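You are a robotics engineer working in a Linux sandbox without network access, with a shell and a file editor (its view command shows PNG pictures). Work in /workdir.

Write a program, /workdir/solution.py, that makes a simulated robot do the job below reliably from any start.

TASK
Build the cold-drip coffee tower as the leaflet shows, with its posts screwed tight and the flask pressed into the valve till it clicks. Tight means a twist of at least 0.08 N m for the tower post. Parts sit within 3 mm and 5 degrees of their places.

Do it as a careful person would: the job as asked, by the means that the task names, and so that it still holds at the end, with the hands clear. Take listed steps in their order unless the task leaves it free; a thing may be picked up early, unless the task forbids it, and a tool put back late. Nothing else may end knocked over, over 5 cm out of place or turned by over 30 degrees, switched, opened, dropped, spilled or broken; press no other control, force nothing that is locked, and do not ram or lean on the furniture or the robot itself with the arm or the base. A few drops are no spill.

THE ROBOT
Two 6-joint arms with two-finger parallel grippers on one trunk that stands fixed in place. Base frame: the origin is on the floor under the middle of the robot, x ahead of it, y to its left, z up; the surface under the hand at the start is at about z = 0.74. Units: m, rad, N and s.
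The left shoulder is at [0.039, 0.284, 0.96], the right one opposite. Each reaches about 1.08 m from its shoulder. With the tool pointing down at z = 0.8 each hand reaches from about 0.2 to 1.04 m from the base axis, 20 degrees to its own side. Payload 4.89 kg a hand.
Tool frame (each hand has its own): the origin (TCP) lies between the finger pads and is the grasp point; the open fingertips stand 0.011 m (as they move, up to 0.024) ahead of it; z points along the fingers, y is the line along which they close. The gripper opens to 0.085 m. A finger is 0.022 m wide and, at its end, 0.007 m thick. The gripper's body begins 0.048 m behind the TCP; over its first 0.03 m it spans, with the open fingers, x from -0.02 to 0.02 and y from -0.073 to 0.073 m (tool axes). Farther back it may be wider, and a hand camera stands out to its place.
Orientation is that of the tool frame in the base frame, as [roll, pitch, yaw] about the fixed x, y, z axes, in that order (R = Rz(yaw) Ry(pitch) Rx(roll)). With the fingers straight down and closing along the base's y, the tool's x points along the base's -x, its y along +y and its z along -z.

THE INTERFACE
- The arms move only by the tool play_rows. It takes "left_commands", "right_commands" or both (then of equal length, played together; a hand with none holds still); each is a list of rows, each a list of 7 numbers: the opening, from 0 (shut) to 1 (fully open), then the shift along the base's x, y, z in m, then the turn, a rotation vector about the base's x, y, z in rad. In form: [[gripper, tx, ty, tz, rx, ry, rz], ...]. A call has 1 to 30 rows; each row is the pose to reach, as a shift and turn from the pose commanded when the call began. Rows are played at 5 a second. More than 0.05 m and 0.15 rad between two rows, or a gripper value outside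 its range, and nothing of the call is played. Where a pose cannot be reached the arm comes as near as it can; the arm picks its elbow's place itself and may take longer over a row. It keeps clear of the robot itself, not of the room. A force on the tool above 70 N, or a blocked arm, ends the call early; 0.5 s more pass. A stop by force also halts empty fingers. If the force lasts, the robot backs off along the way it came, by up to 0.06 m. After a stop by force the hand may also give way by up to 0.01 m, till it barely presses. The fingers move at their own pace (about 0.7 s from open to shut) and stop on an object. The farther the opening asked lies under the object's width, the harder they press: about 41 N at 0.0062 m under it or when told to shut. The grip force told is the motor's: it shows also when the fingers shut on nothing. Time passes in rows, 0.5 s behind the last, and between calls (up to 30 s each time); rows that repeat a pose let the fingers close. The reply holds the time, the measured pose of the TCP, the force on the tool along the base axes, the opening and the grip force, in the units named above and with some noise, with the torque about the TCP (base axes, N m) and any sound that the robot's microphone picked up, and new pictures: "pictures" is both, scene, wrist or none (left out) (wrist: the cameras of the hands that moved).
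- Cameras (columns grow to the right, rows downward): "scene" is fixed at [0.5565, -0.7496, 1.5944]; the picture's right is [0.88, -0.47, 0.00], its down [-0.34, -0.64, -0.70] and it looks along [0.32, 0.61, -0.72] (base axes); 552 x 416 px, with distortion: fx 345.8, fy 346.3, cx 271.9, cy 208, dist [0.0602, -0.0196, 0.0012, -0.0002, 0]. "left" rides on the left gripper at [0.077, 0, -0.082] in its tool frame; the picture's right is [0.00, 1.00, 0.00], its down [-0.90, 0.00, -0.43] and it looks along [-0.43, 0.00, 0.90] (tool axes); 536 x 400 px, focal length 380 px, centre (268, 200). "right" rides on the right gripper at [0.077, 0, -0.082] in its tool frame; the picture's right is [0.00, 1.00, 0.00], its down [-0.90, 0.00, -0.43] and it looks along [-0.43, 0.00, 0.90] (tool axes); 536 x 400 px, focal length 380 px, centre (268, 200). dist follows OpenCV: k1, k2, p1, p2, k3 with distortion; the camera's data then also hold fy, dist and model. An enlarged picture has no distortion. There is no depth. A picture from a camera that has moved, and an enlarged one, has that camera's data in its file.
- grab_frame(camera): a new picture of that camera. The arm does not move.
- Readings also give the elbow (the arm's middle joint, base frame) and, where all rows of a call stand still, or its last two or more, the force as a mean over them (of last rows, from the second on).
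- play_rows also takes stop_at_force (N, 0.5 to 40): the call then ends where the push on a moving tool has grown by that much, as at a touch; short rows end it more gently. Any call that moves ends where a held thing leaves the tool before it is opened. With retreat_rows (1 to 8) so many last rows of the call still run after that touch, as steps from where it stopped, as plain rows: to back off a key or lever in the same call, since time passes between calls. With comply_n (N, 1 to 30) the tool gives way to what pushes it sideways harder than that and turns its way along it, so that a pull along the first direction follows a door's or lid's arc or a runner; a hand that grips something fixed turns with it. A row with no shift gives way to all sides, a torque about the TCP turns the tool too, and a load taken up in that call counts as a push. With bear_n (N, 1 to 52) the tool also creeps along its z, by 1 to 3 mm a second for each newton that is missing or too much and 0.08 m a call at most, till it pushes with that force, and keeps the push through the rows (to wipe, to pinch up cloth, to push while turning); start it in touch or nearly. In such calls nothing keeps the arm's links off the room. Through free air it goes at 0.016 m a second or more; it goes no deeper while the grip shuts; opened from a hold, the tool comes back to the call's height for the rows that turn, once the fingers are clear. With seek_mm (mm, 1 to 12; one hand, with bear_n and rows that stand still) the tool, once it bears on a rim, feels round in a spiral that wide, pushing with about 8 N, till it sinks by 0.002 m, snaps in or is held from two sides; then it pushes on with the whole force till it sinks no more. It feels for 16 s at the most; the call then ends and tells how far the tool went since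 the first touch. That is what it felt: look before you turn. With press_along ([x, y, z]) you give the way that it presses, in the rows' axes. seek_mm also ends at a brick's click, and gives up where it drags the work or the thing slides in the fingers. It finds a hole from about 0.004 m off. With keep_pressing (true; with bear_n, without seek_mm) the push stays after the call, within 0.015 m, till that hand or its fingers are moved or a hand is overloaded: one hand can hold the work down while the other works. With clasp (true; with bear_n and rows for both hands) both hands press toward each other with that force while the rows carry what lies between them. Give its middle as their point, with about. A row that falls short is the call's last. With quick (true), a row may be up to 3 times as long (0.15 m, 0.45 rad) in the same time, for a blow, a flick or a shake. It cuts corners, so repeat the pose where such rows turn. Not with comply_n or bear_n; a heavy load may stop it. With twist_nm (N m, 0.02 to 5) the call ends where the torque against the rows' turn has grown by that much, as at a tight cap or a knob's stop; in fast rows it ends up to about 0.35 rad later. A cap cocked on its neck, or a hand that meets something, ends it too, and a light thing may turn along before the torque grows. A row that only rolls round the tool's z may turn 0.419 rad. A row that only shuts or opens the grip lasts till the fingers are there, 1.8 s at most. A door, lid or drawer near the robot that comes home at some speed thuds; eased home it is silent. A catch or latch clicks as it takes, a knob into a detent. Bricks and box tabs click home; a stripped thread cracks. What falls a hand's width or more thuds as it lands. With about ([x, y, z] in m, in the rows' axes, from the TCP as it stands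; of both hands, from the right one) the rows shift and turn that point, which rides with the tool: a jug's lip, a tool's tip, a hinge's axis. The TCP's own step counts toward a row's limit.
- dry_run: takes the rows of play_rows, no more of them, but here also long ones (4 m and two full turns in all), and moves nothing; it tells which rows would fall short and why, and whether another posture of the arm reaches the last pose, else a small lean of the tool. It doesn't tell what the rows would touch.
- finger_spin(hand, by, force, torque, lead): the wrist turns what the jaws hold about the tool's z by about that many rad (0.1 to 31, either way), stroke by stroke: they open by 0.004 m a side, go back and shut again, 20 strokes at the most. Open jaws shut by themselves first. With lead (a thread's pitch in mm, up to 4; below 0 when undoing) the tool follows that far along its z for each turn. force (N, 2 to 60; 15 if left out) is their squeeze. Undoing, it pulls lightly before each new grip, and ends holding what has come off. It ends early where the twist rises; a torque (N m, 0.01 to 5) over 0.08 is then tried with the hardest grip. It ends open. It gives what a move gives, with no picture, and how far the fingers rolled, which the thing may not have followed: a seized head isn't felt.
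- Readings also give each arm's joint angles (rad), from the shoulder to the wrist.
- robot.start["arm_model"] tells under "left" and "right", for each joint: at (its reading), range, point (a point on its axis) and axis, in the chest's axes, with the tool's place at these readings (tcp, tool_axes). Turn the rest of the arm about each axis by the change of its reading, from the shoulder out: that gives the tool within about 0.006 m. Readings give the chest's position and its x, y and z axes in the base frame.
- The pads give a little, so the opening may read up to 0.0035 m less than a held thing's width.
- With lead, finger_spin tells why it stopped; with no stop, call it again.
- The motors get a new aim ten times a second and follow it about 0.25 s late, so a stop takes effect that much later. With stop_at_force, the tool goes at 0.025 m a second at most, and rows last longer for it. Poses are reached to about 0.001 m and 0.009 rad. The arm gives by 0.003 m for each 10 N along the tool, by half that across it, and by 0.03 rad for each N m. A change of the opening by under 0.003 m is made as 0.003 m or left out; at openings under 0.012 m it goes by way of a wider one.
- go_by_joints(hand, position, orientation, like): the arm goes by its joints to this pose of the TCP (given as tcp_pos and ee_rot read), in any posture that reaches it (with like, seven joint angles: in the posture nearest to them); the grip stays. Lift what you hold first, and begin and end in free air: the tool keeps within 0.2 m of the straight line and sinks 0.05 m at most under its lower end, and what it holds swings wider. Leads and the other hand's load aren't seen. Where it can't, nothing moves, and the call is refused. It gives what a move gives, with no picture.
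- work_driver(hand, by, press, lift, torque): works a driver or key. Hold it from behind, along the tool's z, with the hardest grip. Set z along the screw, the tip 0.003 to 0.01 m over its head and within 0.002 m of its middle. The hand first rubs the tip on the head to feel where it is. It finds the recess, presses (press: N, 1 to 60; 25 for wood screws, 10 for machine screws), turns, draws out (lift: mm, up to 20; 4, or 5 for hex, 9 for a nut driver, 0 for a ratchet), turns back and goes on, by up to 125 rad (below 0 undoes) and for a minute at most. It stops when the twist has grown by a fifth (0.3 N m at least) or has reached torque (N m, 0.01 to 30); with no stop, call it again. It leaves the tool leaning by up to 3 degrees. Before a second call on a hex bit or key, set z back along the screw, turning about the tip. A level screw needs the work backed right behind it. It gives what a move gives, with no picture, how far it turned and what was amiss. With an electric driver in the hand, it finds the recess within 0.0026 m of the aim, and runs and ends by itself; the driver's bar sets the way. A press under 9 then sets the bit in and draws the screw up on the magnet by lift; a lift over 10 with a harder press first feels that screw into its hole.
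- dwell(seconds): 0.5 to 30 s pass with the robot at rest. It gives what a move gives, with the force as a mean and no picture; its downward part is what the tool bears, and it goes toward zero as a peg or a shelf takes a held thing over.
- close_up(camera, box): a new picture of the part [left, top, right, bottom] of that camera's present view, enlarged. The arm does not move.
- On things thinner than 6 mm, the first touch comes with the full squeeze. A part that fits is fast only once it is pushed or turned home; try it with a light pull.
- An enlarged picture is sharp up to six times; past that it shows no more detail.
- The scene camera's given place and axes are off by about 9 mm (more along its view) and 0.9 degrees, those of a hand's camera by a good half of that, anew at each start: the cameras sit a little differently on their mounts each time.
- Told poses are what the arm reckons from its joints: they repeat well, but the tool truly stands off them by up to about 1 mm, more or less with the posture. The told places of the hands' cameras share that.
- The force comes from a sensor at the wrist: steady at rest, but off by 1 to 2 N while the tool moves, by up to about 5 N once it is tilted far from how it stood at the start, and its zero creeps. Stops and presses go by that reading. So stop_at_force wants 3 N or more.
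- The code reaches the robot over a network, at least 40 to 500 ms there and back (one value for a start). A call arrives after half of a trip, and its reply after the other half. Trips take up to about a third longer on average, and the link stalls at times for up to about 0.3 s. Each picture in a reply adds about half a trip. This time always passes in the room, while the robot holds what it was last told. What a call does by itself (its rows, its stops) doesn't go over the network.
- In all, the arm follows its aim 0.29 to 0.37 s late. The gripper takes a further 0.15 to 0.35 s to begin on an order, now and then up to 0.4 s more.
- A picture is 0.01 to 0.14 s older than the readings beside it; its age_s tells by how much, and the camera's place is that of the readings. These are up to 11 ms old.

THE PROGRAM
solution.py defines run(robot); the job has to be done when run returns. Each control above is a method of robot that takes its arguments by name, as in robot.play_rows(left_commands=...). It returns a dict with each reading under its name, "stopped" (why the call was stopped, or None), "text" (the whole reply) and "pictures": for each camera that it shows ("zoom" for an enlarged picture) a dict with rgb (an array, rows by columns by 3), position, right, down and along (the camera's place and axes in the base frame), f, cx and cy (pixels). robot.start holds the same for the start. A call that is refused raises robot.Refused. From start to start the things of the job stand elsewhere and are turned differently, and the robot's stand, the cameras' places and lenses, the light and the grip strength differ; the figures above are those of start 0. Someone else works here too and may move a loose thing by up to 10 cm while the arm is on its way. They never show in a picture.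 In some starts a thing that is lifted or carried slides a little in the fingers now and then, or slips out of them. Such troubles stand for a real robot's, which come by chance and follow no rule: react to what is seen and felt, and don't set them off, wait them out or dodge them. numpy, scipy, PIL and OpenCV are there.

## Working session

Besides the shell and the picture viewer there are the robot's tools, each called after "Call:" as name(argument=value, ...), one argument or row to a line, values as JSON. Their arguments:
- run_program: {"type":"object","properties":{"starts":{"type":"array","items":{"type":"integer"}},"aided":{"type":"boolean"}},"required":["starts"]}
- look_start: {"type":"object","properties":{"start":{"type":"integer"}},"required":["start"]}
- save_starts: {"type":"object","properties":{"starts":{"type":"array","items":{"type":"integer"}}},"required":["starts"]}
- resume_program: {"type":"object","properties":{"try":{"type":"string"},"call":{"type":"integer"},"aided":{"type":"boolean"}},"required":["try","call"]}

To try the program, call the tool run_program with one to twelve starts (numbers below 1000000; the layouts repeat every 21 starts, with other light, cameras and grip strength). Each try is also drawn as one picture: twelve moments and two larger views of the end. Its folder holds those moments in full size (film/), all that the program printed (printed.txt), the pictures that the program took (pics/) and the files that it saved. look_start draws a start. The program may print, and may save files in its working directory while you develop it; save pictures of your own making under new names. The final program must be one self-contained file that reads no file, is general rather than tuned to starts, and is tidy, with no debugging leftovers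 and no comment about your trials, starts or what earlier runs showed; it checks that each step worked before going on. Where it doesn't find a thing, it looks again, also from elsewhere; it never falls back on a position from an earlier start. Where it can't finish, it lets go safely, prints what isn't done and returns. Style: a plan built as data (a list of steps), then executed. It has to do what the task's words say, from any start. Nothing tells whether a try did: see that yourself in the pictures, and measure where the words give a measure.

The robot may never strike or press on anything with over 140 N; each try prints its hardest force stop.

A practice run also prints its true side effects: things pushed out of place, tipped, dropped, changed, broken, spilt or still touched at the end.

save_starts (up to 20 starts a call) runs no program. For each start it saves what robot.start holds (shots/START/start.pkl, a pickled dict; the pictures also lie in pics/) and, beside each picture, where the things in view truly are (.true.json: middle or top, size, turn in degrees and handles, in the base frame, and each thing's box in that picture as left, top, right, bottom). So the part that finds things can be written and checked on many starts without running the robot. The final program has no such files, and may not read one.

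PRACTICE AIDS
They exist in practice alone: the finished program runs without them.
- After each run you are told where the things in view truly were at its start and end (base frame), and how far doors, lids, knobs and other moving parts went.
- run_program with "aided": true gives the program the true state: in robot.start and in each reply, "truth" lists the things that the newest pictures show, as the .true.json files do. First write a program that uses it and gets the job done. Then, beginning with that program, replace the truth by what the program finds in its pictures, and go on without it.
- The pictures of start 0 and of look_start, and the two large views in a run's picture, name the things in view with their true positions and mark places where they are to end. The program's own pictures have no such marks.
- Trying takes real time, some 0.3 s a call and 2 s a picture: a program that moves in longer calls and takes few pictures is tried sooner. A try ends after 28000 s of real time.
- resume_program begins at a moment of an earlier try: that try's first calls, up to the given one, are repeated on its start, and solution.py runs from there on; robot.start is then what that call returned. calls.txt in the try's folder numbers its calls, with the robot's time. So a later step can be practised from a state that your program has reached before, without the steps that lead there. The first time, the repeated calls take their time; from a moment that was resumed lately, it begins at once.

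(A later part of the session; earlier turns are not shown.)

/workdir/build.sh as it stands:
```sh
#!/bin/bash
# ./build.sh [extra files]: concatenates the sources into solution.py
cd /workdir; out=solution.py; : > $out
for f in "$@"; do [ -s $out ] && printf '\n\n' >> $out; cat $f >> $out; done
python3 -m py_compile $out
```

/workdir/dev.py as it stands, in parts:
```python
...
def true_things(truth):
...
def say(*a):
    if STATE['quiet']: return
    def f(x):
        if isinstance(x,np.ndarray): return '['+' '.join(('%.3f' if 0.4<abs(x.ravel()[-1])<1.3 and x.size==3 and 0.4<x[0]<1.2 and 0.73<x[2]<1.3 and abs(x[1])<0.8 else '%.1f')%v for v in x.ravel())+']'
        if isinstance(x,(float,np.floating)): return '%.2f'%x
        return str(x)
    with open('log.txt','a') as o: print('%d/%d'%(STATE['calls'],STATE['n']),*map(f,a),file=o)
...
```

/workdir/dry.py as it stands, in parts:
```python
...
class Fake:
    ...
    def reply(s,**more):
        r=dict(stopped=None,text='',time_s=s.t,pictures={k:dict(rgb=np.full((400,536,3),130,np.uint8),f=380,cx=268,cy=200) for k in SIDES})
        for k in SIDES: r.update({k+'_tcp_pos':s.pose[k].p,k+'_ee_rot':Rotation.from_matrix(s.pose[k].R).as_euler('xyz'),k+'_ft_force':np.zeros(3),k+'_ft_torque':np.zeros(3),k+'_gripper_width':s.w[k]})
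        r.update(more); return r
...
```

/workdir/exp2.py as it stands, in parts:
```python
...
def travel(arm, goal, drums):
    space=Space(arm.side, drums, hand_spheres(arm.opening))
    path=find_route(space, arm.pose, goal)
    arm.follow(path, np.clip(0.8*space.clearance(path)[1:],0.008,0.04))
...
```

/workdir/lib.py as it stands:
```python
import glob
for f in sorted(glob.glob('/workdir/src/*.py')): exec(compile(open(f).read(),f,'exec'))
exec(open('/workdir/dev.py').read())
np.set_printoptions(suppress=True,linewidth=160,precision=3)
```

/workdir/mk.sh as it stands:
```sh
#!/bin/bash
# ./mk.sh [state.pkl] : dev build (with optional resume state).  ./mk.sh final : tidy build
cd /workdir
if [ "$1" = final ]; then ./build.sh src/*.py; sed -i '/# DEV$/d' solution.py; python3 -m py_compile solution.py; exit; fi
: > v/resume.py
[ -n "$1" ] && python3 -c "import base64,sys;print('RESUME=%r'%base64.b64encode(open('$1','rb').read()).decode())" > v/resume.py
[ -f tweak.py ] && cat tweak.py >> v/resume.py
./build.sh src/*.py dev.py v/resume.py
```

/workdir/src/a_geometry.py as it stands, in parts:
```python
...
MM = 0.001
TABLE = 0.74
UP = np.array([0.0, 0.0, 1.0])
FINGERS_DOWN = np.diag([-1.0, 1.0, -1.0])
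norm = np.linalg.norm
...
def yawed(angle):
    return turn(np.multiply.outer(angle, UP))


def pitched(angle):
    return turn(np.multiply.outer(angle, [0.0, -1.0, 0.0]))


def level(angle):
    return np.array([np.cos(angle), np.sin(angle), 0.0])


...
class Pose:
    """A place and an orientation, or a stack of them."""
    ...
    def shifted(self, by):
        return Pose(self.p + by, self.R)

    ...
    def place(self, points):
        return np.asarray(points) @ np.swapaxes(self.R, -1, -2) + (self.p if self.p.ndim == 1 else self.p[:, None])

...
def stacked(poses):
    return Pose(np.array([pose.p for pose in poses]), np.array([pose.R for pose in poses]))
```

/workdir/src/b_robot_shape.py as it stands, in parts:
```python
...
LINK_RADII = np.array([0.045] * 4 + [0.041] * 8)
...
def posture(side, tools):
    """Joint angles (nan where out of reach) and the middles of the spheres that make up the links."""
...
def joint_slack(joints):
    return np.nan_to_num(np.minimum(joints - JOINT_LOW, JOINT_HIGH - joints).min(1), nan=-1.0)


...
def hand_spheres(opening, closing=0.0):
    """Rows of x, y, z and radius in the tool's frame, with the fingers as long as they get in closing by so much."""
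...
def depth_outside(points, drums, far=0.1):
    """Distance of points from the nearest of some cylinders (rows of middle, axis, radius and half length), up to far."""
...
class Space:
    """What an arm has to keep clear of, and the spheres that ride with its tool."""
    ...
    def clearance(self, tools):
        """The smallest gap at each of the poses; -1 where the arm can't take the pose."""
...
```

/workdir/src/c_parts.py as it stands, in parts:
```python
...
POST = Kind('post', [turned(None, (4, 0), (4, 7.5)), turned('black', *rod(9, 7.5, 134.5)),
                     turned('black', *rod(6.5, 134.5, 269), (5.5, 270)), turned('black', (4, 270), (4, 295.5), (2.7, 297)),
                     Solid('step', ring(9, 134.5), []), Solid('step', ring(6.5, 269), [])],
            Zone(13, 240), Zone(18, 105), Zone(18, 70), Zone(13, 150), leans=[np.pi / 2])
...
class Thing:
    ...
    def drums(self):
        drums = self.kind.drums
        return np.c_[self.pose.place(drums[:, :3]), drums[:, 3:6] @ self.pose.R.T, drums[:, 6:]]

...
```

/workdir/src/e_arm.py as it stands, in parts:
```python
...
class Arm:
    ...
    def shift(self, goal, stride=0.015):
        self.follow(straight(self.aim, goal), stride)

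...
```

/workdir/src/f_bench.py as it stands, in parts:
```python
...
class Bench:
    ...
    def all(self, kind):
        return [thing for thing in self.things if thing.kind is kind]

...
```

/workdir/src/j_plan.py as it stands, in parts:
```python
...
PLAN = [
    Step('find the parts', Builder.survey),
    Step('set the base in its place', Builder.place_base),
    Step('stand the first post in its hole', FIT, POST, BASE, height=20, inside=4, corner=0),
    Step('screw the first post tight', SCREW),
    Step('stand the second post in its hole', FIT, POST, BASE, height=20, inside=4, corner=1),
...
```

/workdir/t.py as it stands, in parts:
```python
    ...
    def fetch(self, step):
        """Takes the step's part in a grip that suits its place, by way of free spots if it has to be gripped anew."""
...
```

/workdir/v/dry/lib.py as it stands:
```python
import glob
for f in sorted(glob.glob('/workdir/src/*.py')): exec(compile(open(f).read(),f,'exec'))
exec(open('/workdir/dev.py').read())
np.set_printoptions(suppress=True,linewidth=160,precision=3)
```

```bash
cd /workdir; cat v/r.py; cat dev.py | head -150; ls runs/025_start13 | head -30
```

```text
exec(open('lib.py').read())
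b=builder_of(glob.glob('runs/024_start13/state10_217.pkl')[0]); v=load_view('runs/024_start13/view052.pkl'); w=load_view('runs/024_start13/view053.pkl')
b.bench.things=v.things; h=[t for t in v.things if t.kind is LARGE_HOLDER][0]; hold=v.tool.inverse()@h.pose
sph=hand_spheres(0.028); n=len(sph); skin=hold.place(h.kind.skin); sph=np.vstack([sph,np.c_[skin,np.full(len(skin),.004)]]); sp=Space('right',b.bench.drums(),sph)
start=v.tool.shifted(0.032*UP); path=find_route(sp,start,w.tool,b.bench.risk(start.p[2])); J,L=posture('right',path)
D=b.bench.drums()
for i in range(0,len(path.p),2):
    P=path[i].place(sph[:,:3]); d=depth_outside(P,D)-sph[:,3]; dl=depth_outside(L[i],D)-LINK_RADII
    full=depth_outside((path[i]@hold).place(h.kind.points),D).min()
    print(i,path.p[i],J[i].round(2),'hand %.0f(%d) load %.0f/%.0f link %.0f(%d)'%(d[:n].min()/MM,d[:n].argmin(),d[n:].min()/MM,full/MM,dl.min()/MM,dl.argmin()))
print(np.degrees(turn_of(w.tool.R@v.tool.R.T)))
print('posts',[t.pose.p for t in b.bench.all(POST)])
for T in (load_view('runs/024_start13/view051.pkl').tool,v.tool,start,path[3],path[6]):
    J,L=posture('right',stacked([T])); print(T.p,(depth_outside(L[0],D)-LINK_RADII)/MM)
    print('    ',L[0][[0,1,4,5,6]].tolist().__repr__()[:0],*[x.round(3) for x in L[0][[0,1,4,5,6]]])
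# ---- development helpers (not part of the final program)
import pickle, time
class View0:
    def __init__(s, arm, pic): s.pic=pic
def keep(name, arm, pic=None, **more):
    pic = pic or arm.reply['pictures'][arm.side]
    pickle.dump(dict(pic=pic, side=arm.side, tcp=arm.pose.p, R=arm.pose.R, width=arm.width, truth=arm.reply.get('truth'), **more), open(name+'.pkl','wb'))
    cv2.imwrite(name+'.png', pic['rgb'][..., ::-1])
KINDS = {'weighted tower base':BASE,'tower post':POST,'glass carafe':CARAFE,'china funnel':FUNNEL,'large cup holder':LARGE_HOLDER,'small cup holder':SMALL_HOLDER,'grounds cup':CUP,'drip spreader':SPREADER,'brass finial':FINIAL,'drip valve':VALVE,'water flask':FLASK,'flask lid':LID}
def true_things(truth):
    out=[]
    for t in truth:
        k=KINDS.get(t['name'])
        if not k: continue
        c=np.array(t['centre'],float); yaw=np.radians(t['yaw']); R=yawed(yaw+np.pi/2)
        if t['tilt']>2 and k is FLASK and t.get('handles'):
            a=np.array(t['handles'][0])-c; R=swing(UP,a/norm(a))
        p=c-R@UP*k.height/2
        if k in (LARGE_HOLDER,SMALL_HOLDER): p=p-R@[0.0185,0,0]
        if t['tilt']==0 and abs(p[2]-TABLE)<0.001: p[2]=TABLE
        out.append(Thing(k,Pose(p,R)))
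    return out
class FakeArm:
    def __init__(s, side): s.side=side; s.mount=CAMERA; s.table_tint=None
def load_views(pattern, arms=None):
    import glob
    arms = arms or {s:FakeArm(s) for s in SIDES}; out=[]
    for f in sorted(glob.glob(pattern)):
        d=pickle.load(open(f,'rb')); a=arms[d['side']]; a.pose=Pose(d['tcp'],d['R']); a.width=d['width']
        v=View(a,d['pic']); v.raw=d['pic']['rgb']; v.name=f.split('/')[-1][:-4]; v.data=d; out.append(v)
    return out
def overlay(view, things, others=(), scale=2, reach=2, crop=None):
    im=cv2.resize(view.raw,None,fx=scale,fy=scale,interpolation=cv2.INTER_CUBIC); allp=[]
    for t in things:
        for P,N,c in view.outline(t,view.hulls({*things,*others})):
            if not len(P): continue
            uv=view.project(t.pose.place(P)); q,g,h=view.edges(uv,N,c,reach); allp.append(uv)
            for a,b,k,m in zip(uv,q,g,h):
                ok=k*m>0.35 and norm(a-b)<1.5
                cv2.circle(im,tuple((((a+.5)*scale-.5)*8).round().astype(int)),8,(0,255,0) if ok else (0,200,255) if k>0.5 and norm(a-b)<1 else (255,0,255),-1,shift=3)
    if crop and allp:
        c=(np.vstack(allp).min(0)+np.vstack(allp).max(0))/2*scale
        im=cv2.getRectSubPix(im,(crop,crop),tuple(map(float,c.round())))
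    return im[::-1,::-1]
def sheet(ims, cols, name='v/a.png'):
    h=max(i.shape[0] for i in ims); w=max(i.shape[1] for i in ims); M=np.zeros(((len(ims)+cols-1)//cols*h,cols*w,3),np.uint8)
    for k,i in enumerate(ims): M[k//cols*h:k//cols*h+i.shape[0],k%cols*w:k%cols*w+i.shape[1]]=i
    cv2.imwrite(name,M[...,::-1])
LOG=[]
STATE=dict(n=0,calls=0,quiet=False,shown=0)
def say(*a):
    if STATE['quiet']: return
    def f(x):
        if isinstance(x,np.ndarray): return '['+' '.join(('%.3f' if 0.4<abs(x.ravel()[-1])<1.3 and x.size==3 and 0.4<x[0]<1.2 and 0.73<x[2]<1.3 and abs(x[1])<0.8 else '%.1f')%v for v in x.ravel())+']'
        if isinstance(x,(float,np.floating)): return '%.2f'%x
        return str(x)
    with open('log.txt','a') as o: print('%d/%d'%(STATE['calls'],STATE['n']),*map(f,a),file=o)
def note(*a):
    with open('trace.txt','a') as o: print('     ',*[x.round(1) if isinstance(x,np.ndarray) else x for x in a],file=o)
def trace(arm,control,k):
    r=arm.reply; rows=k.get(arm.side+'_commands',[[0]*7]); extra={a:b for a,b in r.items() if not a.startswith(('left','right','chest')) and a not in ('text','pictures','time_s','truth') and b is not None}
    with open('trace.txt','a') as o: print(STATE['calls'],'t%.0f'%r['time_s'],arm.side[0],control[:6],len(rows),(np.array(rows[-1][1:4])/MM).round(1),'p',(arm.pose.p/MM).round(1),'F',arm.force,'T',r[arm.side+'_ft_torque'],'w%.1f'%(arm.width/MM),str(extra)[:150] if extra else '',file=o)
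def errors(arm):
    out=[]; T=true_things(arm.reply.get('truth') or [])
    for t in STATE['builder'].bench.things:
        c=[u for u in T if u.kind is t.kind]
        if c and t.state in ('held','built'):
            u=min(c,key=lambda u:norm(u.middle-t.middle)); e=(u.middle-t.middle)/MM
            if t.state=='held' or norm(e)>1.8: out.append('%s%s %s t%.0f'%('*'*(t.state=='held'),t.kind.name[:5],e.round(1),[x['tilt'] for x in arm.reply['truth'] if KINDS.get(x['name']) is t.kind and norm(np.array(x['centre'])-u.middle)<0.03][0]))
    if out: say('    true-est',*out)
def remember(arm):
    STATE['n']+=1; pic=arm.reply['pictures'][arm.side]
    pickle.dump(dict(pic=pic,side=arm.side,tcp=arm.pose.p,R=arm.pose.R,width=arm.width,mount=(arm.mount.p,arm.mount.R),tint=arm.table_tint,
        truth=arm.reply.get('truth'),things=[(t.kind.name,t.pose.p,t.pose.R,t.state) for t in STATE['builder'].bench.things]),open('view%03d.pkl'%STATE['n'],'wb'))
    STATE['raw']=pic['rgb']; errors(arm)
def show(view,things,others):
    view.raw=STATE['raw']; im=overlay(view,things,others,scale=1); STATE['shown']+=1
    im=np.ascontiguousarray(im); cv2.putText(im,'%d %s'%(STATE['n'],things[0].kind.name),(4,392),0,0.6,(255,255,0),2)
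    cv2.imwrite('fit%03d_%03d.jpg'%(STATE['n'],STATE['shown']),im[...,::-1],[cv2.IMWRITE_JPEG_QUALITY,92])
def audit(b):
    say('mounts',*[(CAMERA.inverse()@a.mount).p/MM for a in b.arms.values()],[(t.kind.name,t.middle.round(3)[:2].tolist()) for t in b.bench.things if t.kind in (FLASK,BLOCK)])
ALLK={k.name:k for k in (BASE,POST,CARAFE,FUNNEL,LARGE_HOLDER,SMALL_HOLDER,CUP,SPREADER,FINIAL,VALVE,FLASK,LID,RACK,BLOCK,LEAFLET)}
def checkpoint(b,step):
    k=b.plan.index(step); say('== step',k,step.words,'t',max(a.reply['time_s'] for a in b.arms.values()),'cpu',round(time.process_time()),'MB',__import__('resource').getrusage(0).ru_maxrss//1024)
    T=b.bench.things
    pickle.dump(dict(things=[(t.kind.name,t.pose.p,t.pose.R,t.state) for t in T],edge=b.bench.edge,calls=STATE['calls'],n=STATE['n'],
        arms={s:(a.mount.p,a.mount.R,a.table_tint,a.opening) for s,a in b.arms.items()},done={b.plan.index(s):(T.index(t) if t in T else None) for s,t in b.done.items()}),open('state%02d_%d.pkl'%(k,STATE['calls']),'wb'))
def load_state(b,f):
    d=pickle.load(open(f,'rb')) if isinstance(f,str) else f; T=[Thing(ALLK[n],Pose(p,R),s) for n,p,R,s in d['things']]
    b.bench.things,b.bench.edge=T,d['edge']
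    if len(d.get('leaflet',())):
        l=d['leaflet'][0]; back=np.cross(UP,l[3:6]); T.append(Thing(LEAFLET,Pose(l[:3]-0.01*UP-0.0545*back,yawed(bearing(back))),'fixed'))
    for s,(p,R,tint,o) in d['arms'].items(): a=b.arms[s]; a.mount,a.table_tint,a.opening=Pose(p,R),tint,o
    b.done={b.plan[k]:(None if i is None else T[i]) for k,i in d['done'].items()}; STATE['calls'],STATE['n']=d['calls'],d['n']
RESUME=None
def restore(b):
    STATE['builder']=b
    class Counting:
        def __init__(s,r): s.r=r; s.Refused=r.Refused
        def __getattr__(s,name):
            def f(**k):
                STATE['calls']+=1; return getattr(s.r,name)(**k)
            return f
    for a in b.arms.values(): a.robot=Counting(a.robot)
    if RESUME:
        import base64; load_state(b,pickle.loads(base64.b64decode(RESUME)))
def load_view(f):
    d=pickle.load(open(f,'rb')); a=FakeArm(d['side']); a.pose=Pose(d['tcp'],d['R']); a.width=d['width']; a.mount=Pose(*d['mount']); a.table_tint=d['tint']
    v=View(a,d['pic']); v.raw=d['pic']['rgb']; v.things=[Thing(ALLK[n],Pose(p,R),s) for n,p,R,s in d['things']]; v.truth=d['truth']; return v
def wire(v,pose,profiles,box,scale=4):
    x0,y0,x1,y1=box; im=cv2.resize(v.raw[y0:y1,x0:x1],None,fx=scale,fy=scale,interpolation=cv2.INTER_CUBIC).astype(float)
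    im=np.clip((im-im.mean())*1.8+130,0,255).astype(np.uint8)
    for prof,col in profiles:
        uv=v.project(pose.place(np.vstack([ring(*p) for p in prof]))); h=cv2.convexHull(uv.astype(np.float32))[:,0]
        for a,b in zip(h,np.roll(h,-1,0)):
            for s in np.arange(0,1,5/max(norm(b-a),5)):
                q=a+(b-a)*s; cv2.circle(im,tuple((((q-[x0,y0]+.5)*scale-.5)*8).round().astype(int)),8,col,-1,shift=3)
    return im[::-1,::-1]
def builder_of(f):
    b=Builder.__new__(Builder); b.bench,b.plan,b.arms=Bench(),PLAN,{s:FakeArm(s) for s in SIDES}; load_state(b,f); return b
def plan_view(bench,marks=(),size=700):
    im=np.full((int(size*.62),size,3),230,np.uint8); k=size/1.5
    px=lambda p:np.c_[(0.85-p[:,1])*k,(1.3-p[:,0])*k].round().astype(np.int32)
    cv2.polylines(im,[px(bench.edge)],True,(0,0,0))
    for t in bench.present():
        for s in t.kind.solids: cv2.polylines(im,[cv2.convexHull(px(t.pose.place(s.points)))],True,(160,60,0))
        cv2.putText(im,t.kind.name[:3],tuple(px(t.middle[None])[0].tolist()),0,0.4,(0,0,200))
    for m in marks: cv2.polylines(im,[px(np.atleast_2d(m))],False,(0,160,0),2) if np.ndim(m)>1 else cv2.circle(im,tuple(px(m[None])[0].tolist()),3,(255,0,0),-1)
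    return im
def desc(m): return '%s%d%s:%.1f'%(m.side[0],np.degrees(np.arccos(-m.grip.tool.R[2,2])).round(),'u' if m.grip.tool.R[2,0]<=0 else 'o',m.cost) if m else 'NONE'
def verify(b,thing,views):
    tr=[x for x in views[-1].arm.reply.get('truth') or [] if KINDS.get(x['name']) is thing.kind]
    if tr: x=min(tr,key=lambda x:norm(x['centre']-thing.middle)); say('    true-est',(x['centre']-thing.middle)/MM,'true tilt',x['tilt'])
    show(views[-1],[thing],b.bench.present(thing))
calls.txt
film.png
fit051_001.jpg
fit052_002.jpg
fit053_003.jpg
fit054_004.jpg
fit054_005.jpg
fit054_006.jpg
fit055_007.jpg
fit055_008.jpg
fit055_009.jpg
fit056_010.jpg
fit056_011.jpg
fit056_012.jpg
fit057_013.jpg
fit057_014.jpg
fit057_015.jpg
fit058_016.jpg
fit058_017.jpg
fit058_018.jpg
log.txt
printed.txt
solution.py
state10_217.pkl
trace.txt
view051.pkl
view052.pkl
view053.pkl
view054.pkl
view055.pkl
```

```bash
cd /workdir; python3 - <<'E'
import pickle,glob
f=glob.glob('shots/0/start.pkl')[0]
s=pickle.load(open(f,'rb'))
import json
print(json.dumps(s['arm_model']['right'],default=str)[:2500])
E
```

```text
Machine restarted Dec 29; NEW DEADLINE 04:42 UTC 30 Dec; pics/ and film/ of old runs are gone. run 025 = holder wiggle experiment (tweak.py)
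{"at": [-0.011, -0.02286, 0.0, 1.77867, 1.7558, 1.5708, -0.011], "range": [[-2.96706, 2.96706], [-1.65806, 1.95477], [0.0, 0.0], [0.03491, 2.86234], [-1.15192, 4.76475], [-2.96706, 2.96706], [-3.05433, 3.05433]], "point": [[0.06, -0.42, 0.0], [0.0615, -0.282, 0.0], [0.0615, -0.282, 0.0], [0.0503, -0.4129, 0.4249], [0.4356, -0.4172, 0.3528], [0.437, -0.2902, 0.3528], [0.537, -0.2913, 0.2528]], "axis": [[0.0, 0.0, 1.0], [0.0111, 0.9999, 0.0], [0.0, 0.0, 0.0], [0.0111, 0.9999, 0.0], [-0.0111, -0.9999, 0.0], [-0.9999, 0.0111, -0.0002], [0.0002, 0.0, -1.0]], "slides": [false, false, false, false, false, false, false], "tcp": [0.5371, -0.2913, 0.1108], "tool_axes": [[-1.0, 0.0001, -0.0002], [0.0001, 1.0, 0.0], [0.0002, 0.0, -1.0]]}
```

```bash
cd /workdir; export OMP_NUM_THREADS=1; python3 v/r.py 2>&1 | cut -c1-220; grep -n chunk runs/025_start13/log.txt | cut -c1-260 | head -12; sed -n 1,30p runs/025_start13/trace.txt | cut -c1-200
```

```text
0 [0.702 0.093 0.8  ] [0.61 0.93 1.23 2.42 1.92 0.91] hand 15(33) load 31/34 link 14(4)
2 [0.706 0.103 0.821] [0.62 0.92 1.18 2.36 1.92 0.92] hand 23(33) load 47/49 link 22(4)
4 [0.709 0.108 0.844] [0.62 0.91 1.15 2.31 1.92 0.92] hand 30(33) load 57/60 link 24(4)
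6 [0.711 0.107 0.867] [0.62 0.88 1.13 2.27 1.92 0.92] hand 29(33) load 54/58 link 26(4)
8 [0.713 0.106 0.891] [0.62 0.86 1.11 2.23 1.92 0.91] hand 28(33) load 52/55 link 32(4)
10 [0.715 0.106 0.914] [0.62 0.84 1.09 2.18 1.92 0.91] hand 27(33) load 50/53 link 44(4)
12 [0.717 0.105 0.937] [0.61 0.82 1.06 2.14 1.92 0.9 ] hand 26(33) load 50/53 link 55(0)
14 [0.719 0.104 0.961] [0.61 0.8  1.03 2.09 1.92 0.9 ] hand 26(33) load 48/51 link 55(0)
16 [0.721 0.103 0.984] [0.61 0.79 0.99 2.04 1.91 0.89] hand 28(33) load 46/49 link 55(0)
18 [0.723 0.102 1.008] [0.6  0.78 0.95 1.99 1.91 0.89] hand 34(34) load 44/47 link 55(0)
20 [0.724 0.096 1.028] [0.6  0.76 0.93 1.96 1.91 0.88] hand 34(32) load 38/41 link 55(0)
22 [0.725 0.089 1.048] [0.59 0.74 0.91 1.92 1.91 0.87] hand 37(30) load 33/36 link 55(0)
24 [0.726 0.082 1.069] [0.58 0.73 0.88 1.88 1.91 0.87] hand 45(30) load 30/33 link 55(0)
26 [0.727 0.075 1.089] [0.57 0.72 0.85 1.84 1.91 0.86] hand 58(25) load 26/30 link 55(0)
28 [0.727 0.062 1.106] [0.56 0.69 0.86 1.83 1.9  0.84] hand 60(25) load 25/29 link 55(0)
30 [0.728 0.042 1.118] [0.54 0.65 0.89 1.83 1.89 0.82] hand 61(0) load 33/37 link 55(0)
32 [0.728 0.022 1.131] [0.51 0.61 0.92 1.83 1.89 0.79] hand 61(0) load 46/50 link 55(0)
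34 [0.729 0.    1.13 ] [0.48 0.57 1.   1.88 1.87 0.74] hand 61(0) load 46/48 link 55(0)
36 [ 0.73  -0.022  1.129] [0.45 0.53 1.06 1.92 1.85 0.69] hand 61(0) load 47/47 link 55(0)
38 [ 0.731 -0.044  1.127] [0.42 0.5  1.12 1.96 1.84 0.64] hand 58(21) load 42/46 link 55(0)
40 [ 0.732 -0.066  1.126] [0.39 0.47 1.18 1.99 1.82 0.59] hand 56(36) load 41/45 link 55(0)
[0.134 0.259 5.753]
posts [array([ 0.639, -0.109,  0.757]), array([0.67 , 0.016, 0.757]), array([ 0.763, -0.073,  0.757])]
[0.671 0.104 0.84 ] [55.   55.   55.   55.   36.86 59.   59.   59.   59.   59.   59.   59.  ]
      [ 0.543 -0.045  1.061] [ 0.506 -0.073  1.089] [ 0.59  -0.041  1.036] [ 0.563 -0.005  1.036] [0.533 0.035 1.036]
[0.702 0.093 0.768] [37.186 55.    55.    55.    14.016 39.057 59.    59.    59.    59.    59.    59.   ]
      [ 0.57  -0.053  0.991] [ 0.534 -0.078  1.024] [ 0.615 -0.052  0.963] [ 0.589 -0.015  0.963] [0.561 0.026 0.963]
[0.702 0.093 0.8  ] [37.575 55.    55.    55.    14.016 39.057 59.    59.    59.    59.    59.    59.   ]
      [ 0.569 -0.054  1.021] [ 0.532 -0.08   1.052] [ 0.615 -0.052  0.995] [ 0.589 -0.015  0.995] [0.561 0.026 0.995]
[0.708 0.108 0.832] [44.709 55.    55.    55.    23.341 27.955 58.301 59.    59.    59.    59.    59.   ]
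      [ 0.575 -0.041  1.05 ] [ 0.536 -0.069  1.077] [ 0.623 -0.037  1.027] [ 0.597 -0.     1.027] [0.567 0.04  1.027]
[0.711 0.107 0.867] [46.88  55.    55.    55.    26.068 28.923 58.312 59.    59.    59.    59.    59.   ]
      [ 0.576 -0.043  1.082] [ 0.536 -0.072  1.106] [ 0.625 -0.038  1.062] [ 0.599 -0.002  1.062] [0.57  0.039 1.062]
7:225/52 chunk [0.702 0.093 0.785] [([0.691, -0.055], -104.0), ([0.639, -0.108], -109.0), ([0.67, 0.016], -97.0), ([0.762, -0.073], -96.0)]
8:227/52 chunk [0.702 0.093 0.801] [([0.691, -0.055], -104.0), ([0.639, -0.108], -109.0), ([0.67, 0.016], -97.0), ([0.762, -0.073], -96.0)]
9:229/52 chunk [0.707 0.102 0.835] [([0.691, -0.055], -104.0), ([0.639, -0.108], -109.0), ([0.67, 0.016], -97.0), ([0.762, -0.073], -96.0)]
10:231/52 chunk [0.713 0.106 0.896] [([0.69, -0.054], -105.0), ([0.638, -0.106], -110.0), ([0.671, 0.018], -98.0), ([0.762, -0.073], -98.0)]
11:233/52 chunk [0.718 0.104 0.958] [([0.69, -0.054], -105.0), ([0.638, -0.106], -110.0), ([0.671, 0.018], -98.0), ([0.762, -0.073], -98.0)]
12:235/52 chunk [0.723 0.096 1.026] [([0.69, -0.054], -105.0), ([0.638, -0.106], -110.0), ([0.671, 0.018], -98.0), ([0.762, -0.073], -98.0)]
13:237/52 chunk [0.728 0.077 1.094] [([0.69, -0.054], -105.0), ([0.638, -0.106], -110.0), ([0.671, 0.018], -98.0), ([0.762, -0.073], -98.0)]
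14:239/52 chunk [0.729 0.012 1.121] [([0.69, -0.054], -105.0), ([0.638, -0.106], -110.0), ([0.671, 0.018], -98.0), ([0.762, -0.073], -98.0)]
15:241/52 chunk [0.731 -0.065 1.128] [([0.69, -0.054], -105.0), ([0.638, -0.106], -110.0), ([0.671, 0.018], -98.0), ([0.762, -0.073], -98.0)]
218 t769 r play_r 23 [ -20.3  161.1 -249.1] p [670.9 105.2 840.5] F [-0.3 -1.1 -1.2] T [0.13, -0.1, 0.07] w43.5 
      off [ 0.   0.3 -0.3] [2.  7.1 2.8]
219 t770 r play_r 1 [0. 0. 0.] p [670.9 105.3 840.8] F [-0.5 -1.1 -1.1] T [0.13, -0.12, 0.07] w43.5 
      off [0.  0.4 0. ] [2.  7.1 4.8]
220 t771 r play_r 2 [-0.9 -0.4 -0. ] p [670.1 104.6 840.7] F [-0.6 -0.7 -1.1] T [0.09, -0.14, 0.05] w43.5 
      off [ 0.1  0.1 -0.1] [2.  7.1 5.3]
221 t775 r play_r 16 [ 31.8 -11.5 -72.5] p [701.9  93.3 768.5] F [-0.6 -1.3 -1.2] T [0.15, -0.14, 0.08] w43.5 
      off [0.2 0.3 0.2] [2.  7.1 5.3]
222 t777 r play_r 2 [0. 0. 0.] p [701.9  93.3 768.7] F [-0.3 -0.9 -1. ] T [0.1, -0.21, 0.07] w28.1 
      off [0.2 0.3 0.4] [2.  7.1 5.3]
223 t778 r play_r 1 [0. 0. 0.] p [701.8  93.2 768.7] F [-0.7 -0.9 -1. ] T [0.07, -0.16, 0.04] w28.1 
      off [0.1 0.2 0.4] [2.  7.1 5.3]
224 t780 r play_r 3 [ 0.   0.  15.8] p [702.   93.  784.6] F [-0.2 -0.7 -1.6] T [0.08, -0.1, 0.04] w28.1 
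      off [0.3 0.  0.5] [2.  7.1 5.3]
226 t781 r play_r 2 [ 0.   0.  16.2] p [702.4  93.1 800.6] F [-0.7 -1.  -2.2] T [0.1, -0.19, 0.05] w28.1 
      off [0.7 0.1 0.3] [2.  7.1 5.3]
228 t782 r play_r 3 [ 4.6  8.9 34.4] p [706.5 102.  834.8] F [-0.4 -0.9 -2. ] T [0.09, -0.15, 0.04] w28.1 
      off [0.1 0.2 0.1] [1.9 7.  3.5]
230 t784 r play_r 3 [ 6.3  4.2 61.6] p [712.9 106.  896.4] F [-0.5 -0.9 -1.9] T [0.11, -0.17, 0.04] w28.1 
      off [0.2 0.  0.2] [ 1.8  6.6 -2.6]
232 t785 r play_r 3 [ 5.3 -2.  61.3] p [718.1 104.1 957.9] F [-0.3 -0.7 -2.1] T [0.06, -0.16, 0.03] w28.1 
      off [0.1 0.2 0.4] [ 2.5  5.7 -1.6]
234 t787 r play_r 3 [ 5.2 -8.6 68.4] p [ 722.9   95.8 1026.2] F [-0.5 -0.9 -1.7] T [0.1, -0.16, 0.04] w28.1 
      off [-0.2  0.4  0.3] [1.8 3.6 3.2]
236 t788 r play_r 3 [  3.9 -18.6  68.6] p [ 727.5   76.7 1094.3] F [-0.2 -0.9 -2.2] T [0.08, -0.13, 0.03] w28.1 
      off [ 0.4 -0.  -0.2] [-0.   4.4  4.8]
238 t790 r play_r 3 [  1.5 -65.3  26.1] p [ 728.8   11.7 1120.5] F [-0.4 -0.7 -1.9] T [0.07, -0.14, 0.04] w28.1 
      off [ 0.2  0.2 -0.2] [-1.9  5.   1.5]
240 t791 r play_r 3 [  2.9 -76.9   6.5] p [ 731.4  -65.3 1128. ] F [-0.4 -0.5 -2.2] T [0.05, -0.15, 0.03] w28.1 
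      off [-0.1  0.2  0.8] [0.8 4.9 3.9]
```

```bash
cd /workdir; cat > tweak.py <<'E'
def base_truth(arm):
    r=arm.robot.grab_frame(camera='scene'); return [(x['centre'],x['yaw'],x['tilt']) for x in r['truth'] if 'base' in x['name'] or 'post' in x['name']]
def experiment(b,step):
    arm=b.fetch(step)
    for k,(goal_,n) in enumerate((([.7065,.102,.835],2),([.713,.106,.896],8),([.718,.104,.958],3))):
        for p in np.linspace(arm.aim.p,goal_,n+1)[1:]:
            arm.shift(Pose(p,arm.aim.R)); J,L=posture('right',stacked([arm.pose]))
            say('at',arm.pose.p,arm.force,str(np.round(arm.reply['right_joint angles'],2)),str(J[0].round(2)),base_truth(arm))
        if k==0: arm.robot.close_up(camera='scene',box=[120,40,460,300])
    raise SystemExit
PLAN[10].action=experiment
_run=run
def run(robot):
    try: _run(robot)
    except SystemExit: pass
E
./mk.sh runs/024_start13/state10_217.pkl
```

```text
(no output)
```

Call:
resume_program(
  try="024_start13",
  call=217,
  aided=true,
)

```text
start 13: the program ran to its end; ended at 797 s after 34 calls; force stops 0; side effects: drip lower is still touched; picture: runs/026_start13/film.png
truly, at the start (base frame, m): weighted tower base middle [0.844, -0.135, 0.752], turned -104.0 degrees; brass finial middle [0.598, -0.155, 0.751], turned 50.0 degrees; brass finial middle [0.907, -0.504, 0.751], turned -179.0 degrees; brass finial middle [0.672, -0.211, 0.751], turned -93.0 degrees; large cup holder middle [0.659, 0.126, 0.747], turned 10.0 degrees; small cup holder middle [0.749, 0.329, 0.747], turned 37.0 degrees; glass carafe middle [0.651, -0.075, 0.79], turned -22.0 degrees; china funnel middle [0.773, -0.505, 0.751], turned -44.0 degrees; grounds cup middle [0.656, -0.498, 0.789],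 turned -140.0 degrees; drip spreader middle [0.65, -0.37, 0.762], turned 50.0 degrees; drip valve middle [0.669, -0.271, 0.766], turned -7.0 degrees; flask lid middle [0.75, -0.349, 0.75], turned -118.0 degrees; tower post middle [0.85, 0.146, 0.894], turned -88.0 degrees; tower post middle [0.852, 0.091, 0.894], turned -88.0 degrees; tower post middle [0.854, 0.036, 0.894], turned -88.0 degrees; water flask middle [0.866, -0.377, 0.808], turned -59.0 degrees
truly, at the end (base frame, m): weighted tower base middle [0.691, -0.055, 0.752], turned -104.0 degrees; brass finial middle [0.598, -0.155, 0.751], turned 50.0 degrees; brass finial middle [0.907, -0.504, 0.751], turned -179.0 degrees; brass finial middle [0.672, -0.211, 0.751], turned -93.0 degrees; large cup holder middle [0.676, 0.137, 0.937], turned 10.0 degrees; small cup holder middle [0.749, 0.329, 0.747], turned 37.0 degrees; glass carafe middle [0.691, -0.055, 0.808], turned -17.0 degrees; china funnel middle [0.692, -0.056, 0.861], turned -6.0 degrees; grounds cup middle [0.656, -0.498, 0.789], turned -140.0 degrees; drip spreader middle [0.65, -0.37, 0.762], turned 50.0 degrees; drip valve middle [0.669, -0.271, 0.766], turned -7.0 degrees; flask lid middle [0.75, -0.349, 0.75], turned -118.0 degrees; tower post middle [0.639, -0.108, 0.905], turned -109.0 degrees; tower post middle [0.67, 0.016, 0.905], turned -97.0 degrees; tower post middle [0.762, -0.073, 0.905], turned -96.0 degrees; water flask middle [0.866, -0.377, 0.808], turned -59.0 degrees
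```

```bash
cd /workdir; grep ' at ' runs/026_start13/log.txt | cut -c1-330; ls runs/026_start13/pics runs/026_start13/film | head -30; sed -n 1,40p runs/025_start13/calls.txt | tail -3 | cut -c1-200;  sed -n '228,232p' runs/025_start13/calls.txt | cut -c1-400
```

```text
226/52 at [0.704 0.097 0.818] [-0.2 -1.2 -2.2] [0.62 0.92 0.   1.21 2.39 1.92 0.91] [0.62 0.92 1.21 2.39 1.92 0.91] [([0.691, -0.055, 0.752], -104.0, 0), ([0.639, -0.108, 0.905], -109.0, 0), ([0.67, 0.016, 0.905], -97.0, 0), ([0.762, -0.073, 0.905], -96.0, 0)]
228/52 at [0.707 0.102 0.835] [-0.4 -0.7 -2.1] [0.62 0.9  0.   1.18 2.35 1.92 0.92] [0.62 0.9  1.18 2.35 1.92 0.92] [([0.691, -0.055, 0.752], -104.0, 0), ([0.639, -0.108, 0.905], -109.0, 0), ([0.67, 0.016, 0.905], -97.0, 0), ([0.762, -0.073, 0.905], -96.0, 0)]
231/52 at [0.707 0.103 0.843] [-0.1 -1.0 -2.0] [0.62 0.9  0.   1.18 2.33 1.92 0.92] [0.62 0.9  1.18 2.33 1.92 0.92] [([0.691, -0.055, 0.752], -104.0, 0), ([0.639, -0.108, 0.905], -109.0, 0), ([0.67, 0.016, 0.905], -97.0, 0), ([0.762, -0.073, 0.905], -96.0, 0)]
233/52 at [0.708 0.103 0.851] [-0.4 -0.6 -1.9] [0.62 0.89 0.   1.17 2.32 1.92 0.92] [0.62 0.89 1.17 2.32 1.92 0.92] [([0.691, -0.055, 0.752], -104.0, 0), ([0.639, -0.108, 0.905], -109.0, 0), ([0.67, 0.016, 0.905], -97.0, 0), ([0.762, -0.073, 0.905], -96.0, 0)]
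235/52 at [0.709 0.104 0.858] [-0.3 -1.0 -2.3] [0.62 0.88 0.   1.16 2.3  1.92 0.92] [0.62 0.88 1.16 2.3  1.92 0.92] [([0.691, -0.055, 0.752], -104.0, 0), ([0.639, -0.108, 0.905], -109.0, 0), ([0.67, 0.016, 0.905], -97.0, 0), ([0.762, -0.073, 0.905], -96.0, 0)]
237/52 at [0.710 0.104 0.865] [-0.4 -1.0 -2.3] [0.62 0.88 0.   1.15 2.29 1.92 0.92] [0.62 0.88 1.15 2.29 1.92 0.92] [([0.691, -0.055, 0.752], -104.0, 0), ([0.639, -0.108, 0.905], -109.0, 0), ([0.67, 0.016, 0.905], -97.0, 0), ([0.762, -0.073, 0.905], -96.0, 0)]
239/52 at [0.711 0.105 0.874] [-0.2 -0.8 -2.5] [0.62 0.87 0.   1.14 2.27 1.92 0.92] [0.62 0.87 1.14 2.27 1.92 0.92] [([0.691, -0.055, 0.752], -104.0, 0), ([0.639, -0.108, 0.905], -109.0, 0), ([0.67, 0.016, 0.905], -97.0, 0), ([0.762, -0.073, 0.905], -96.0, 0)]
241/52 at [0.712 0.105 0.881] [-0.5 -1.1 -2.6] [0.62 0.86 0.   1.13 2.25 1.92 0.92] [0.62 0.86 1.13 2.25 1.92 0.92] [([0.691, -0.055, 0.752], -104.0, 0), ([0.639, -0.108, 0.905], -109.0, 0), ([0.67, 0.016, 0.905], -97.0, 0), ([0.762, -0.073, 0.905], -96.0, 0)]
243/52 at [0.712 0.105 0.888] [-0.3 -0.7 -2.4] [0.62 0.86 0.   1.12 2.24 1.92 0.92] [0.62 0.86 1.12 2.24 1.92 0.92] [([0.691, -0.055, 0.752], -104.0, 0), ([0.639, -0.108, 0.905], -109.0, 0), ([0.67, 0.016, 0.905], -97.0, 0), ([0.762, -0.073, 0.905], -96.0, 0)]
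245/52 at [0.713 0.105 0.896] [-0.1 -0.8 -2.1] [0.62 0.85 0.   1.11 2.22 1.92 0.92] [0.62 0.85 1.11 2.22 1.92 0.92] [([0.691, -0.055, 0.752], -104.0, 0), ([0.639, -0.108, 0.905], -109.0, 0), ([0.67, 0.016, 0.905], -97.0, 0), ([0.762, -0.073, 0.905], -96.0, 0)]
247/52 at [0.715 0.105 0.917] [-0.1 -0.8 -2.4] [0.62 0.83 0.   1.09 2.18 1.92 0.92] [0.62 0.83 1.09 2.18 1.92 0.91] [([0.691, -0.055, 0.752], -104.0, 0), ([0.639, -0.108, 0.905], -109.0, 0), ([0.67, 0.016, 0.905], -97.0, 0), ([0.762, -0.073, 0.905], -96.0, 0)]
249/52 at [0.717 0.104 0.937] [0.1 -1.0 -2.1] [0.61 0.82 0.   1.06 2.14 1.92 0.91] [0.61 0.82 1.06 2.14 1.92 0.91] [([0.691, -0.055, 0.752], -104.0, 0), ([0.639, -0.108, 0.905], -109.0, 0), ([0.67, 0.016, 0.905], -97.0, 0), ([0.762, -0.073, 0.905], -96.0, 0)]
251/52 at [0.718 0.104 0.958] [-0.3 -0.8 -2.2] [0.61 0.8  0.   1.03 2.1  1.92 0.91] [0.61 0.8  1.03 2.1  1.92 0.91] [([0.691, -0.055, 0.752], -104.0, 0), ([0.639, -0.108, 0.905], -109.0, 0), ([0.67, 0.016, 0.905], -97.0, 0), ([0.762, -0.073, 0.905], -96.0, 0)]
runs/026_start13/film:
00_0s.png
01_41s.png
02_75s.png
03_115s.png
04_183s.png
05_234s.png
06_395s.png
07_640s.png
08_784s.png
09_791s.png
10_794s.png
11_797s.png

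runs/026_start13/pics:
257_right.json
257_right.png
259_right.json
259_right.png
263_right.json
263_right.png
266_scene.json
266_scene.png
268_scene.json
268_scene.png
269_zoom.json
269_zoom.png
271_scene.json
271_scene.png
273_scene.json
38 101.1 s play_rows
39 102.7 s play_rows
40 103.6 s play_rows
228 782.5 s play_rows
229 782.6 s grab_frame
230 783.9 s play_rows
231 784.0 s grab_frame
232 785.4 s play_rows
```

View /workdir/runs/026_start13/pics/269_zoom.png

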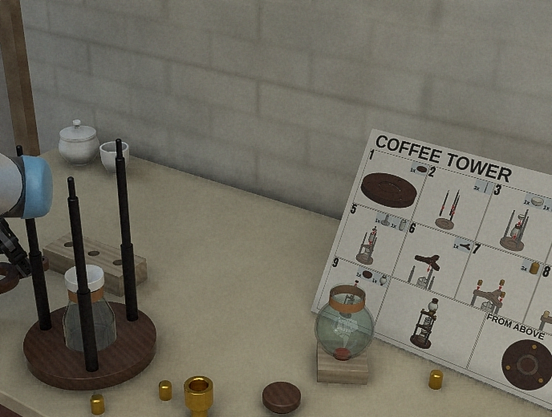

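```bash
cd /workdir; cat > tweak.py <<'E'
def sync(b,arm):
    T=true_things(arm.robot.grab_frame(camera='scene')['truth']); posts=[t for t in T if t.kind is POST]
    for t in b.bench.all(POST): t.pose=Pose(np.r_[min(posts,key=lambda u:norm(u.pose.p-t.pose.p)).pose.p[:2],t.pose.p[2]])
    return np.array([t.pose.p for t in b.bench.all(POST)])
def probes(b,side,rng):
    D=b.bench.drums(); n=40000
    R=yawed(rng.uniform(-3,3,n))@pitched(rng.uniform(0,0.9,n))@FINGERS_DOWN@yawed(rng.uniform(-3,3,n))
    tools=Pose(rng.uniform([.5,-.4,.8],[1.0,.35,1.1],(n,3)),R); J,L=posture(side,tools); ok=joint_slack(J)>0.2; tools,L=tools[ok],L[ok]
    d=depth_outside(L,D)-LINK_RADII; ok=(d.min(1)>0.024)&(d.min(1)<0.034); tools,L,d=tools[ok],L[ok],d[ok]
    sph=hand_spheres(0.02); P=tools.place(sph[:,:3]); h=(np.minimum(depth_outside(P,D),P[...,2]-TABLE)-sph[:,3]).min(1); ok=(h>0.055)&(Space(side,D,sph).clearance(tools)>0.02)
    return tools[ok],L[ok],d[ok]
def experiment(b,step):
    arm=b.arms['right']; rng=np.random.default_rng(1); arm.opening=0.02
    for k in (4,4,4,4,5,0,1,7,7,9,10,10,11):
        before=sync(b,arm); tools,L,d=probes(b,'right',rng); D=b.bench.drums()
        pick=np.flatnonzero((d.argmin(1)==k)&(L[:,k,2]<(1.05 if k>1 else 2)))
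        if not len(pick): say('none for',k); continue
        i=pick[0]; tool=tools[i]
        g=np.array([depth_outside((L[i,k]+e*0.002)[None],D)[0]-depth_outside((L[i,k]-e*0.002)[None],D)[0] for e in np.eye(3)]); g/=norm(g)
        try: b.travel(arm,tool)
        except Trouble as e: say('no way',k); continue
        now=sync(b,arm)
        if norm(now-before,axis=1).max()>0.0011: say('moved on the way')
        before=now
        for s in range(16):
            arm.shift(arm.aim.shifted(-0.003*g)); J,L1=posture('right',stacked([arm.pose])); dd=depth_outside(L1[0],D)-LINK_RADII
            now=sync(b,arm)
            if norm(now-before,axis=1).max()>0.0009: break
        pan=J[0,0]; ahead=level(pan); aside=np.cross(UP,ahead)
        say('sphere',k,'steps',s,'gaps',dd/MM,'dir ahead/aside/up',*[float(-g@e) for e in (ahead,aside,UP)],'pitch',float(J[0,3]-J[0,1]-J[0,2]),'moved',norm(now-before,axis=1).max()/MM,'F',arm.force,'z',float(L1[0,k,2]))
        arm.shift(tool)
    raise SystemExit
PLAN[10].action=experiment
_run=run
def run(robot):
    try: _run(robot)
    except SystemExit: pass
E
./mk.sh runs/024_start13/state10_217.pkl
```

```text
(no output)
```

Call:
resume_program(
  try="024_start13",
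  call=217,
  aided=true,
)

```text
start 13: the program ran to its end; ended at 869 s after 125 calls; force stops 0; side effects: none; picture: runs/027_start13/film.png
truly, at the start (base frame, m): weighted tower base middle [0.844, -0.135, 0.752], turned -104.0 degrees; brass finial middle [0.598, -0.155, 0.751], turned 50.0 degrees; brass finial middle [0.907, -0.504, 0.751], turned -179.0 degrees; brass finial middle [0.672, -0.211, 0.751], turned -93.0 degrees; large cup holder middle [0.659, 0.126, 0.747], turned 10.0 degrees; small cup holder middle [0.749, 0.329, 0.747], turned 37.0 degrees; glass carafe middle [0.651, -0.075, 0.79], turned -22.0 degrees; china funnel middle [0.773, -0.505, 0.751], turned -44.0 degrees; grounds cup middle [0.656, -0.498, 0.789], turned -140.0 degrees; drip spreader middle [0.65, -0.37, 0.762], turned 50.0 degrees; drip valve middle [0.669, -0.271, 0.766], turned -7.0 degrees; flask lid middle [0.75, -0.349, 0.75], turned -118.0 degrees; tower post middle [0.85, 0.146, 0.894], turned -88.0 degrees; tower post middle [0.852, 0.091, 0.894], turned -88.0 degrees; tower post middle [0.854, 0.036, 0.894], turned -88.0 degrees; water flask middle [0.866, -0.377, 0.808], turned -59.0 degrees
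truly, at the end (base frame, m): weighted tower base middle [0.69, -0.051, 0.752], turned -108.0 degrees; brass finial middle [0.598, -0.155, 0.751], turned 50.0 degrees; brass finial middle [0.907, -0.504, 0.751], turned -179.0 degrees; brass finial middle [0.672, -0.211, 0.751], turned -93.0 degrees; large cup holder middle [0.659, 0.126, 0.747], turned 10.0 degrees; small cup holder middle [0.749, 0.329, 0.747], turned 37.0 degrees; glass carafe middle [0.691, -0.052, 0.808], turned -20.0 degrees; china funnel middle [0.691, -0.052, 0.861], turned -10.0 degrees; grounds cup middle [0.656, -0.498, 0.789], turned -140.0 degrees; drip spreader middle [0.65, -0.37, 0.762], turned 50.0 degrees; drip valve middle [0.669, -0.271, 0.766], turned -7.0 degrees; flask lid middle [0.75, -0.349, 0.75], turned -118.0 degrees; tower post middle [0.636, -0.101, 0.905], turned -113.0 degrees; tower post middle [0.674, 0.021, 0.905], turned -101.0 degrees; tower post middle [0.761, -0.074, 0.905], turned -100.0 degrees; water flask middle [0.777, -0.423, 0.782], turned -63.0 degrees
```

```bash
cd /workdir; cat runs/027_start13/log.txt | cut -c1-250; cat runs/027_start13/printed.txt | tail -5
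```

```text
217/50 == step 10 slide the large holder down the posts t 762.80 cpu 1 MB 99
227/50 sphere 4 steps 2 gaps [52.5 55.0 55.0 55.0 19.5 31.4 59.0 59.0 59.0 59.0 59.0 59.0] dir ahead/aside/up 1.00 0.03 0.00 pitch 0.74 moved 1.41 F [-0.4 -1.3 -1.2] z 1.02
245/50 sphere 4 steps 6 gaps [55.0 55.0 55.0 55.0 12.7 35.2 59.0 59.0 59.0 59.0 59.0 59.0] dir ahead/aside/up 0.97 -0.22 -0.14 pitch 0.65 moved 2.00 F [-0.2 -0.9 -1.8] z 1.03
265/50 sphere 4 steps 7 gaps [55.0 55.0 55.0 55.0 8.4 34.8 59.0 59.0 59.0 59.0 59.0 59.0] dir ahead/aside/up 0.95 -0.30 -0.02 pitch 0.70 moved 3.61 F [-0.4 -0.8 -1.4] z 1.03
301/50 sphere 4 steps 15 gaps [47.7 55.0 55.0 55.0 14.4 29.8 59.0 59.0 59.0 59.0 59.0 59.0] dir ahead/aside/up 0.22 -0.08 -0.97 pitch 0.47 moved 0.00 F [0.6 -0.2 -0.8] z 0.93
303/50 none for 5
304/50 none for 0
305/50 none for 1
336/50 sphere 7 steps 13 gaps [55.0 55.0 55.0 55.0 59.0 59.0 53.8 -4.0 3.4 25.3 7.8 10.2] dir ahead/aside/up 0.06 1.00 -0.00 pitch 0.66 moved 1.41 F [-0.2 -1.6 -1.2] z 0.96
338/50 none for 7
339/50 none for 9
340/50 none for 10
341/50 none for 10
342/50 none for 11
```

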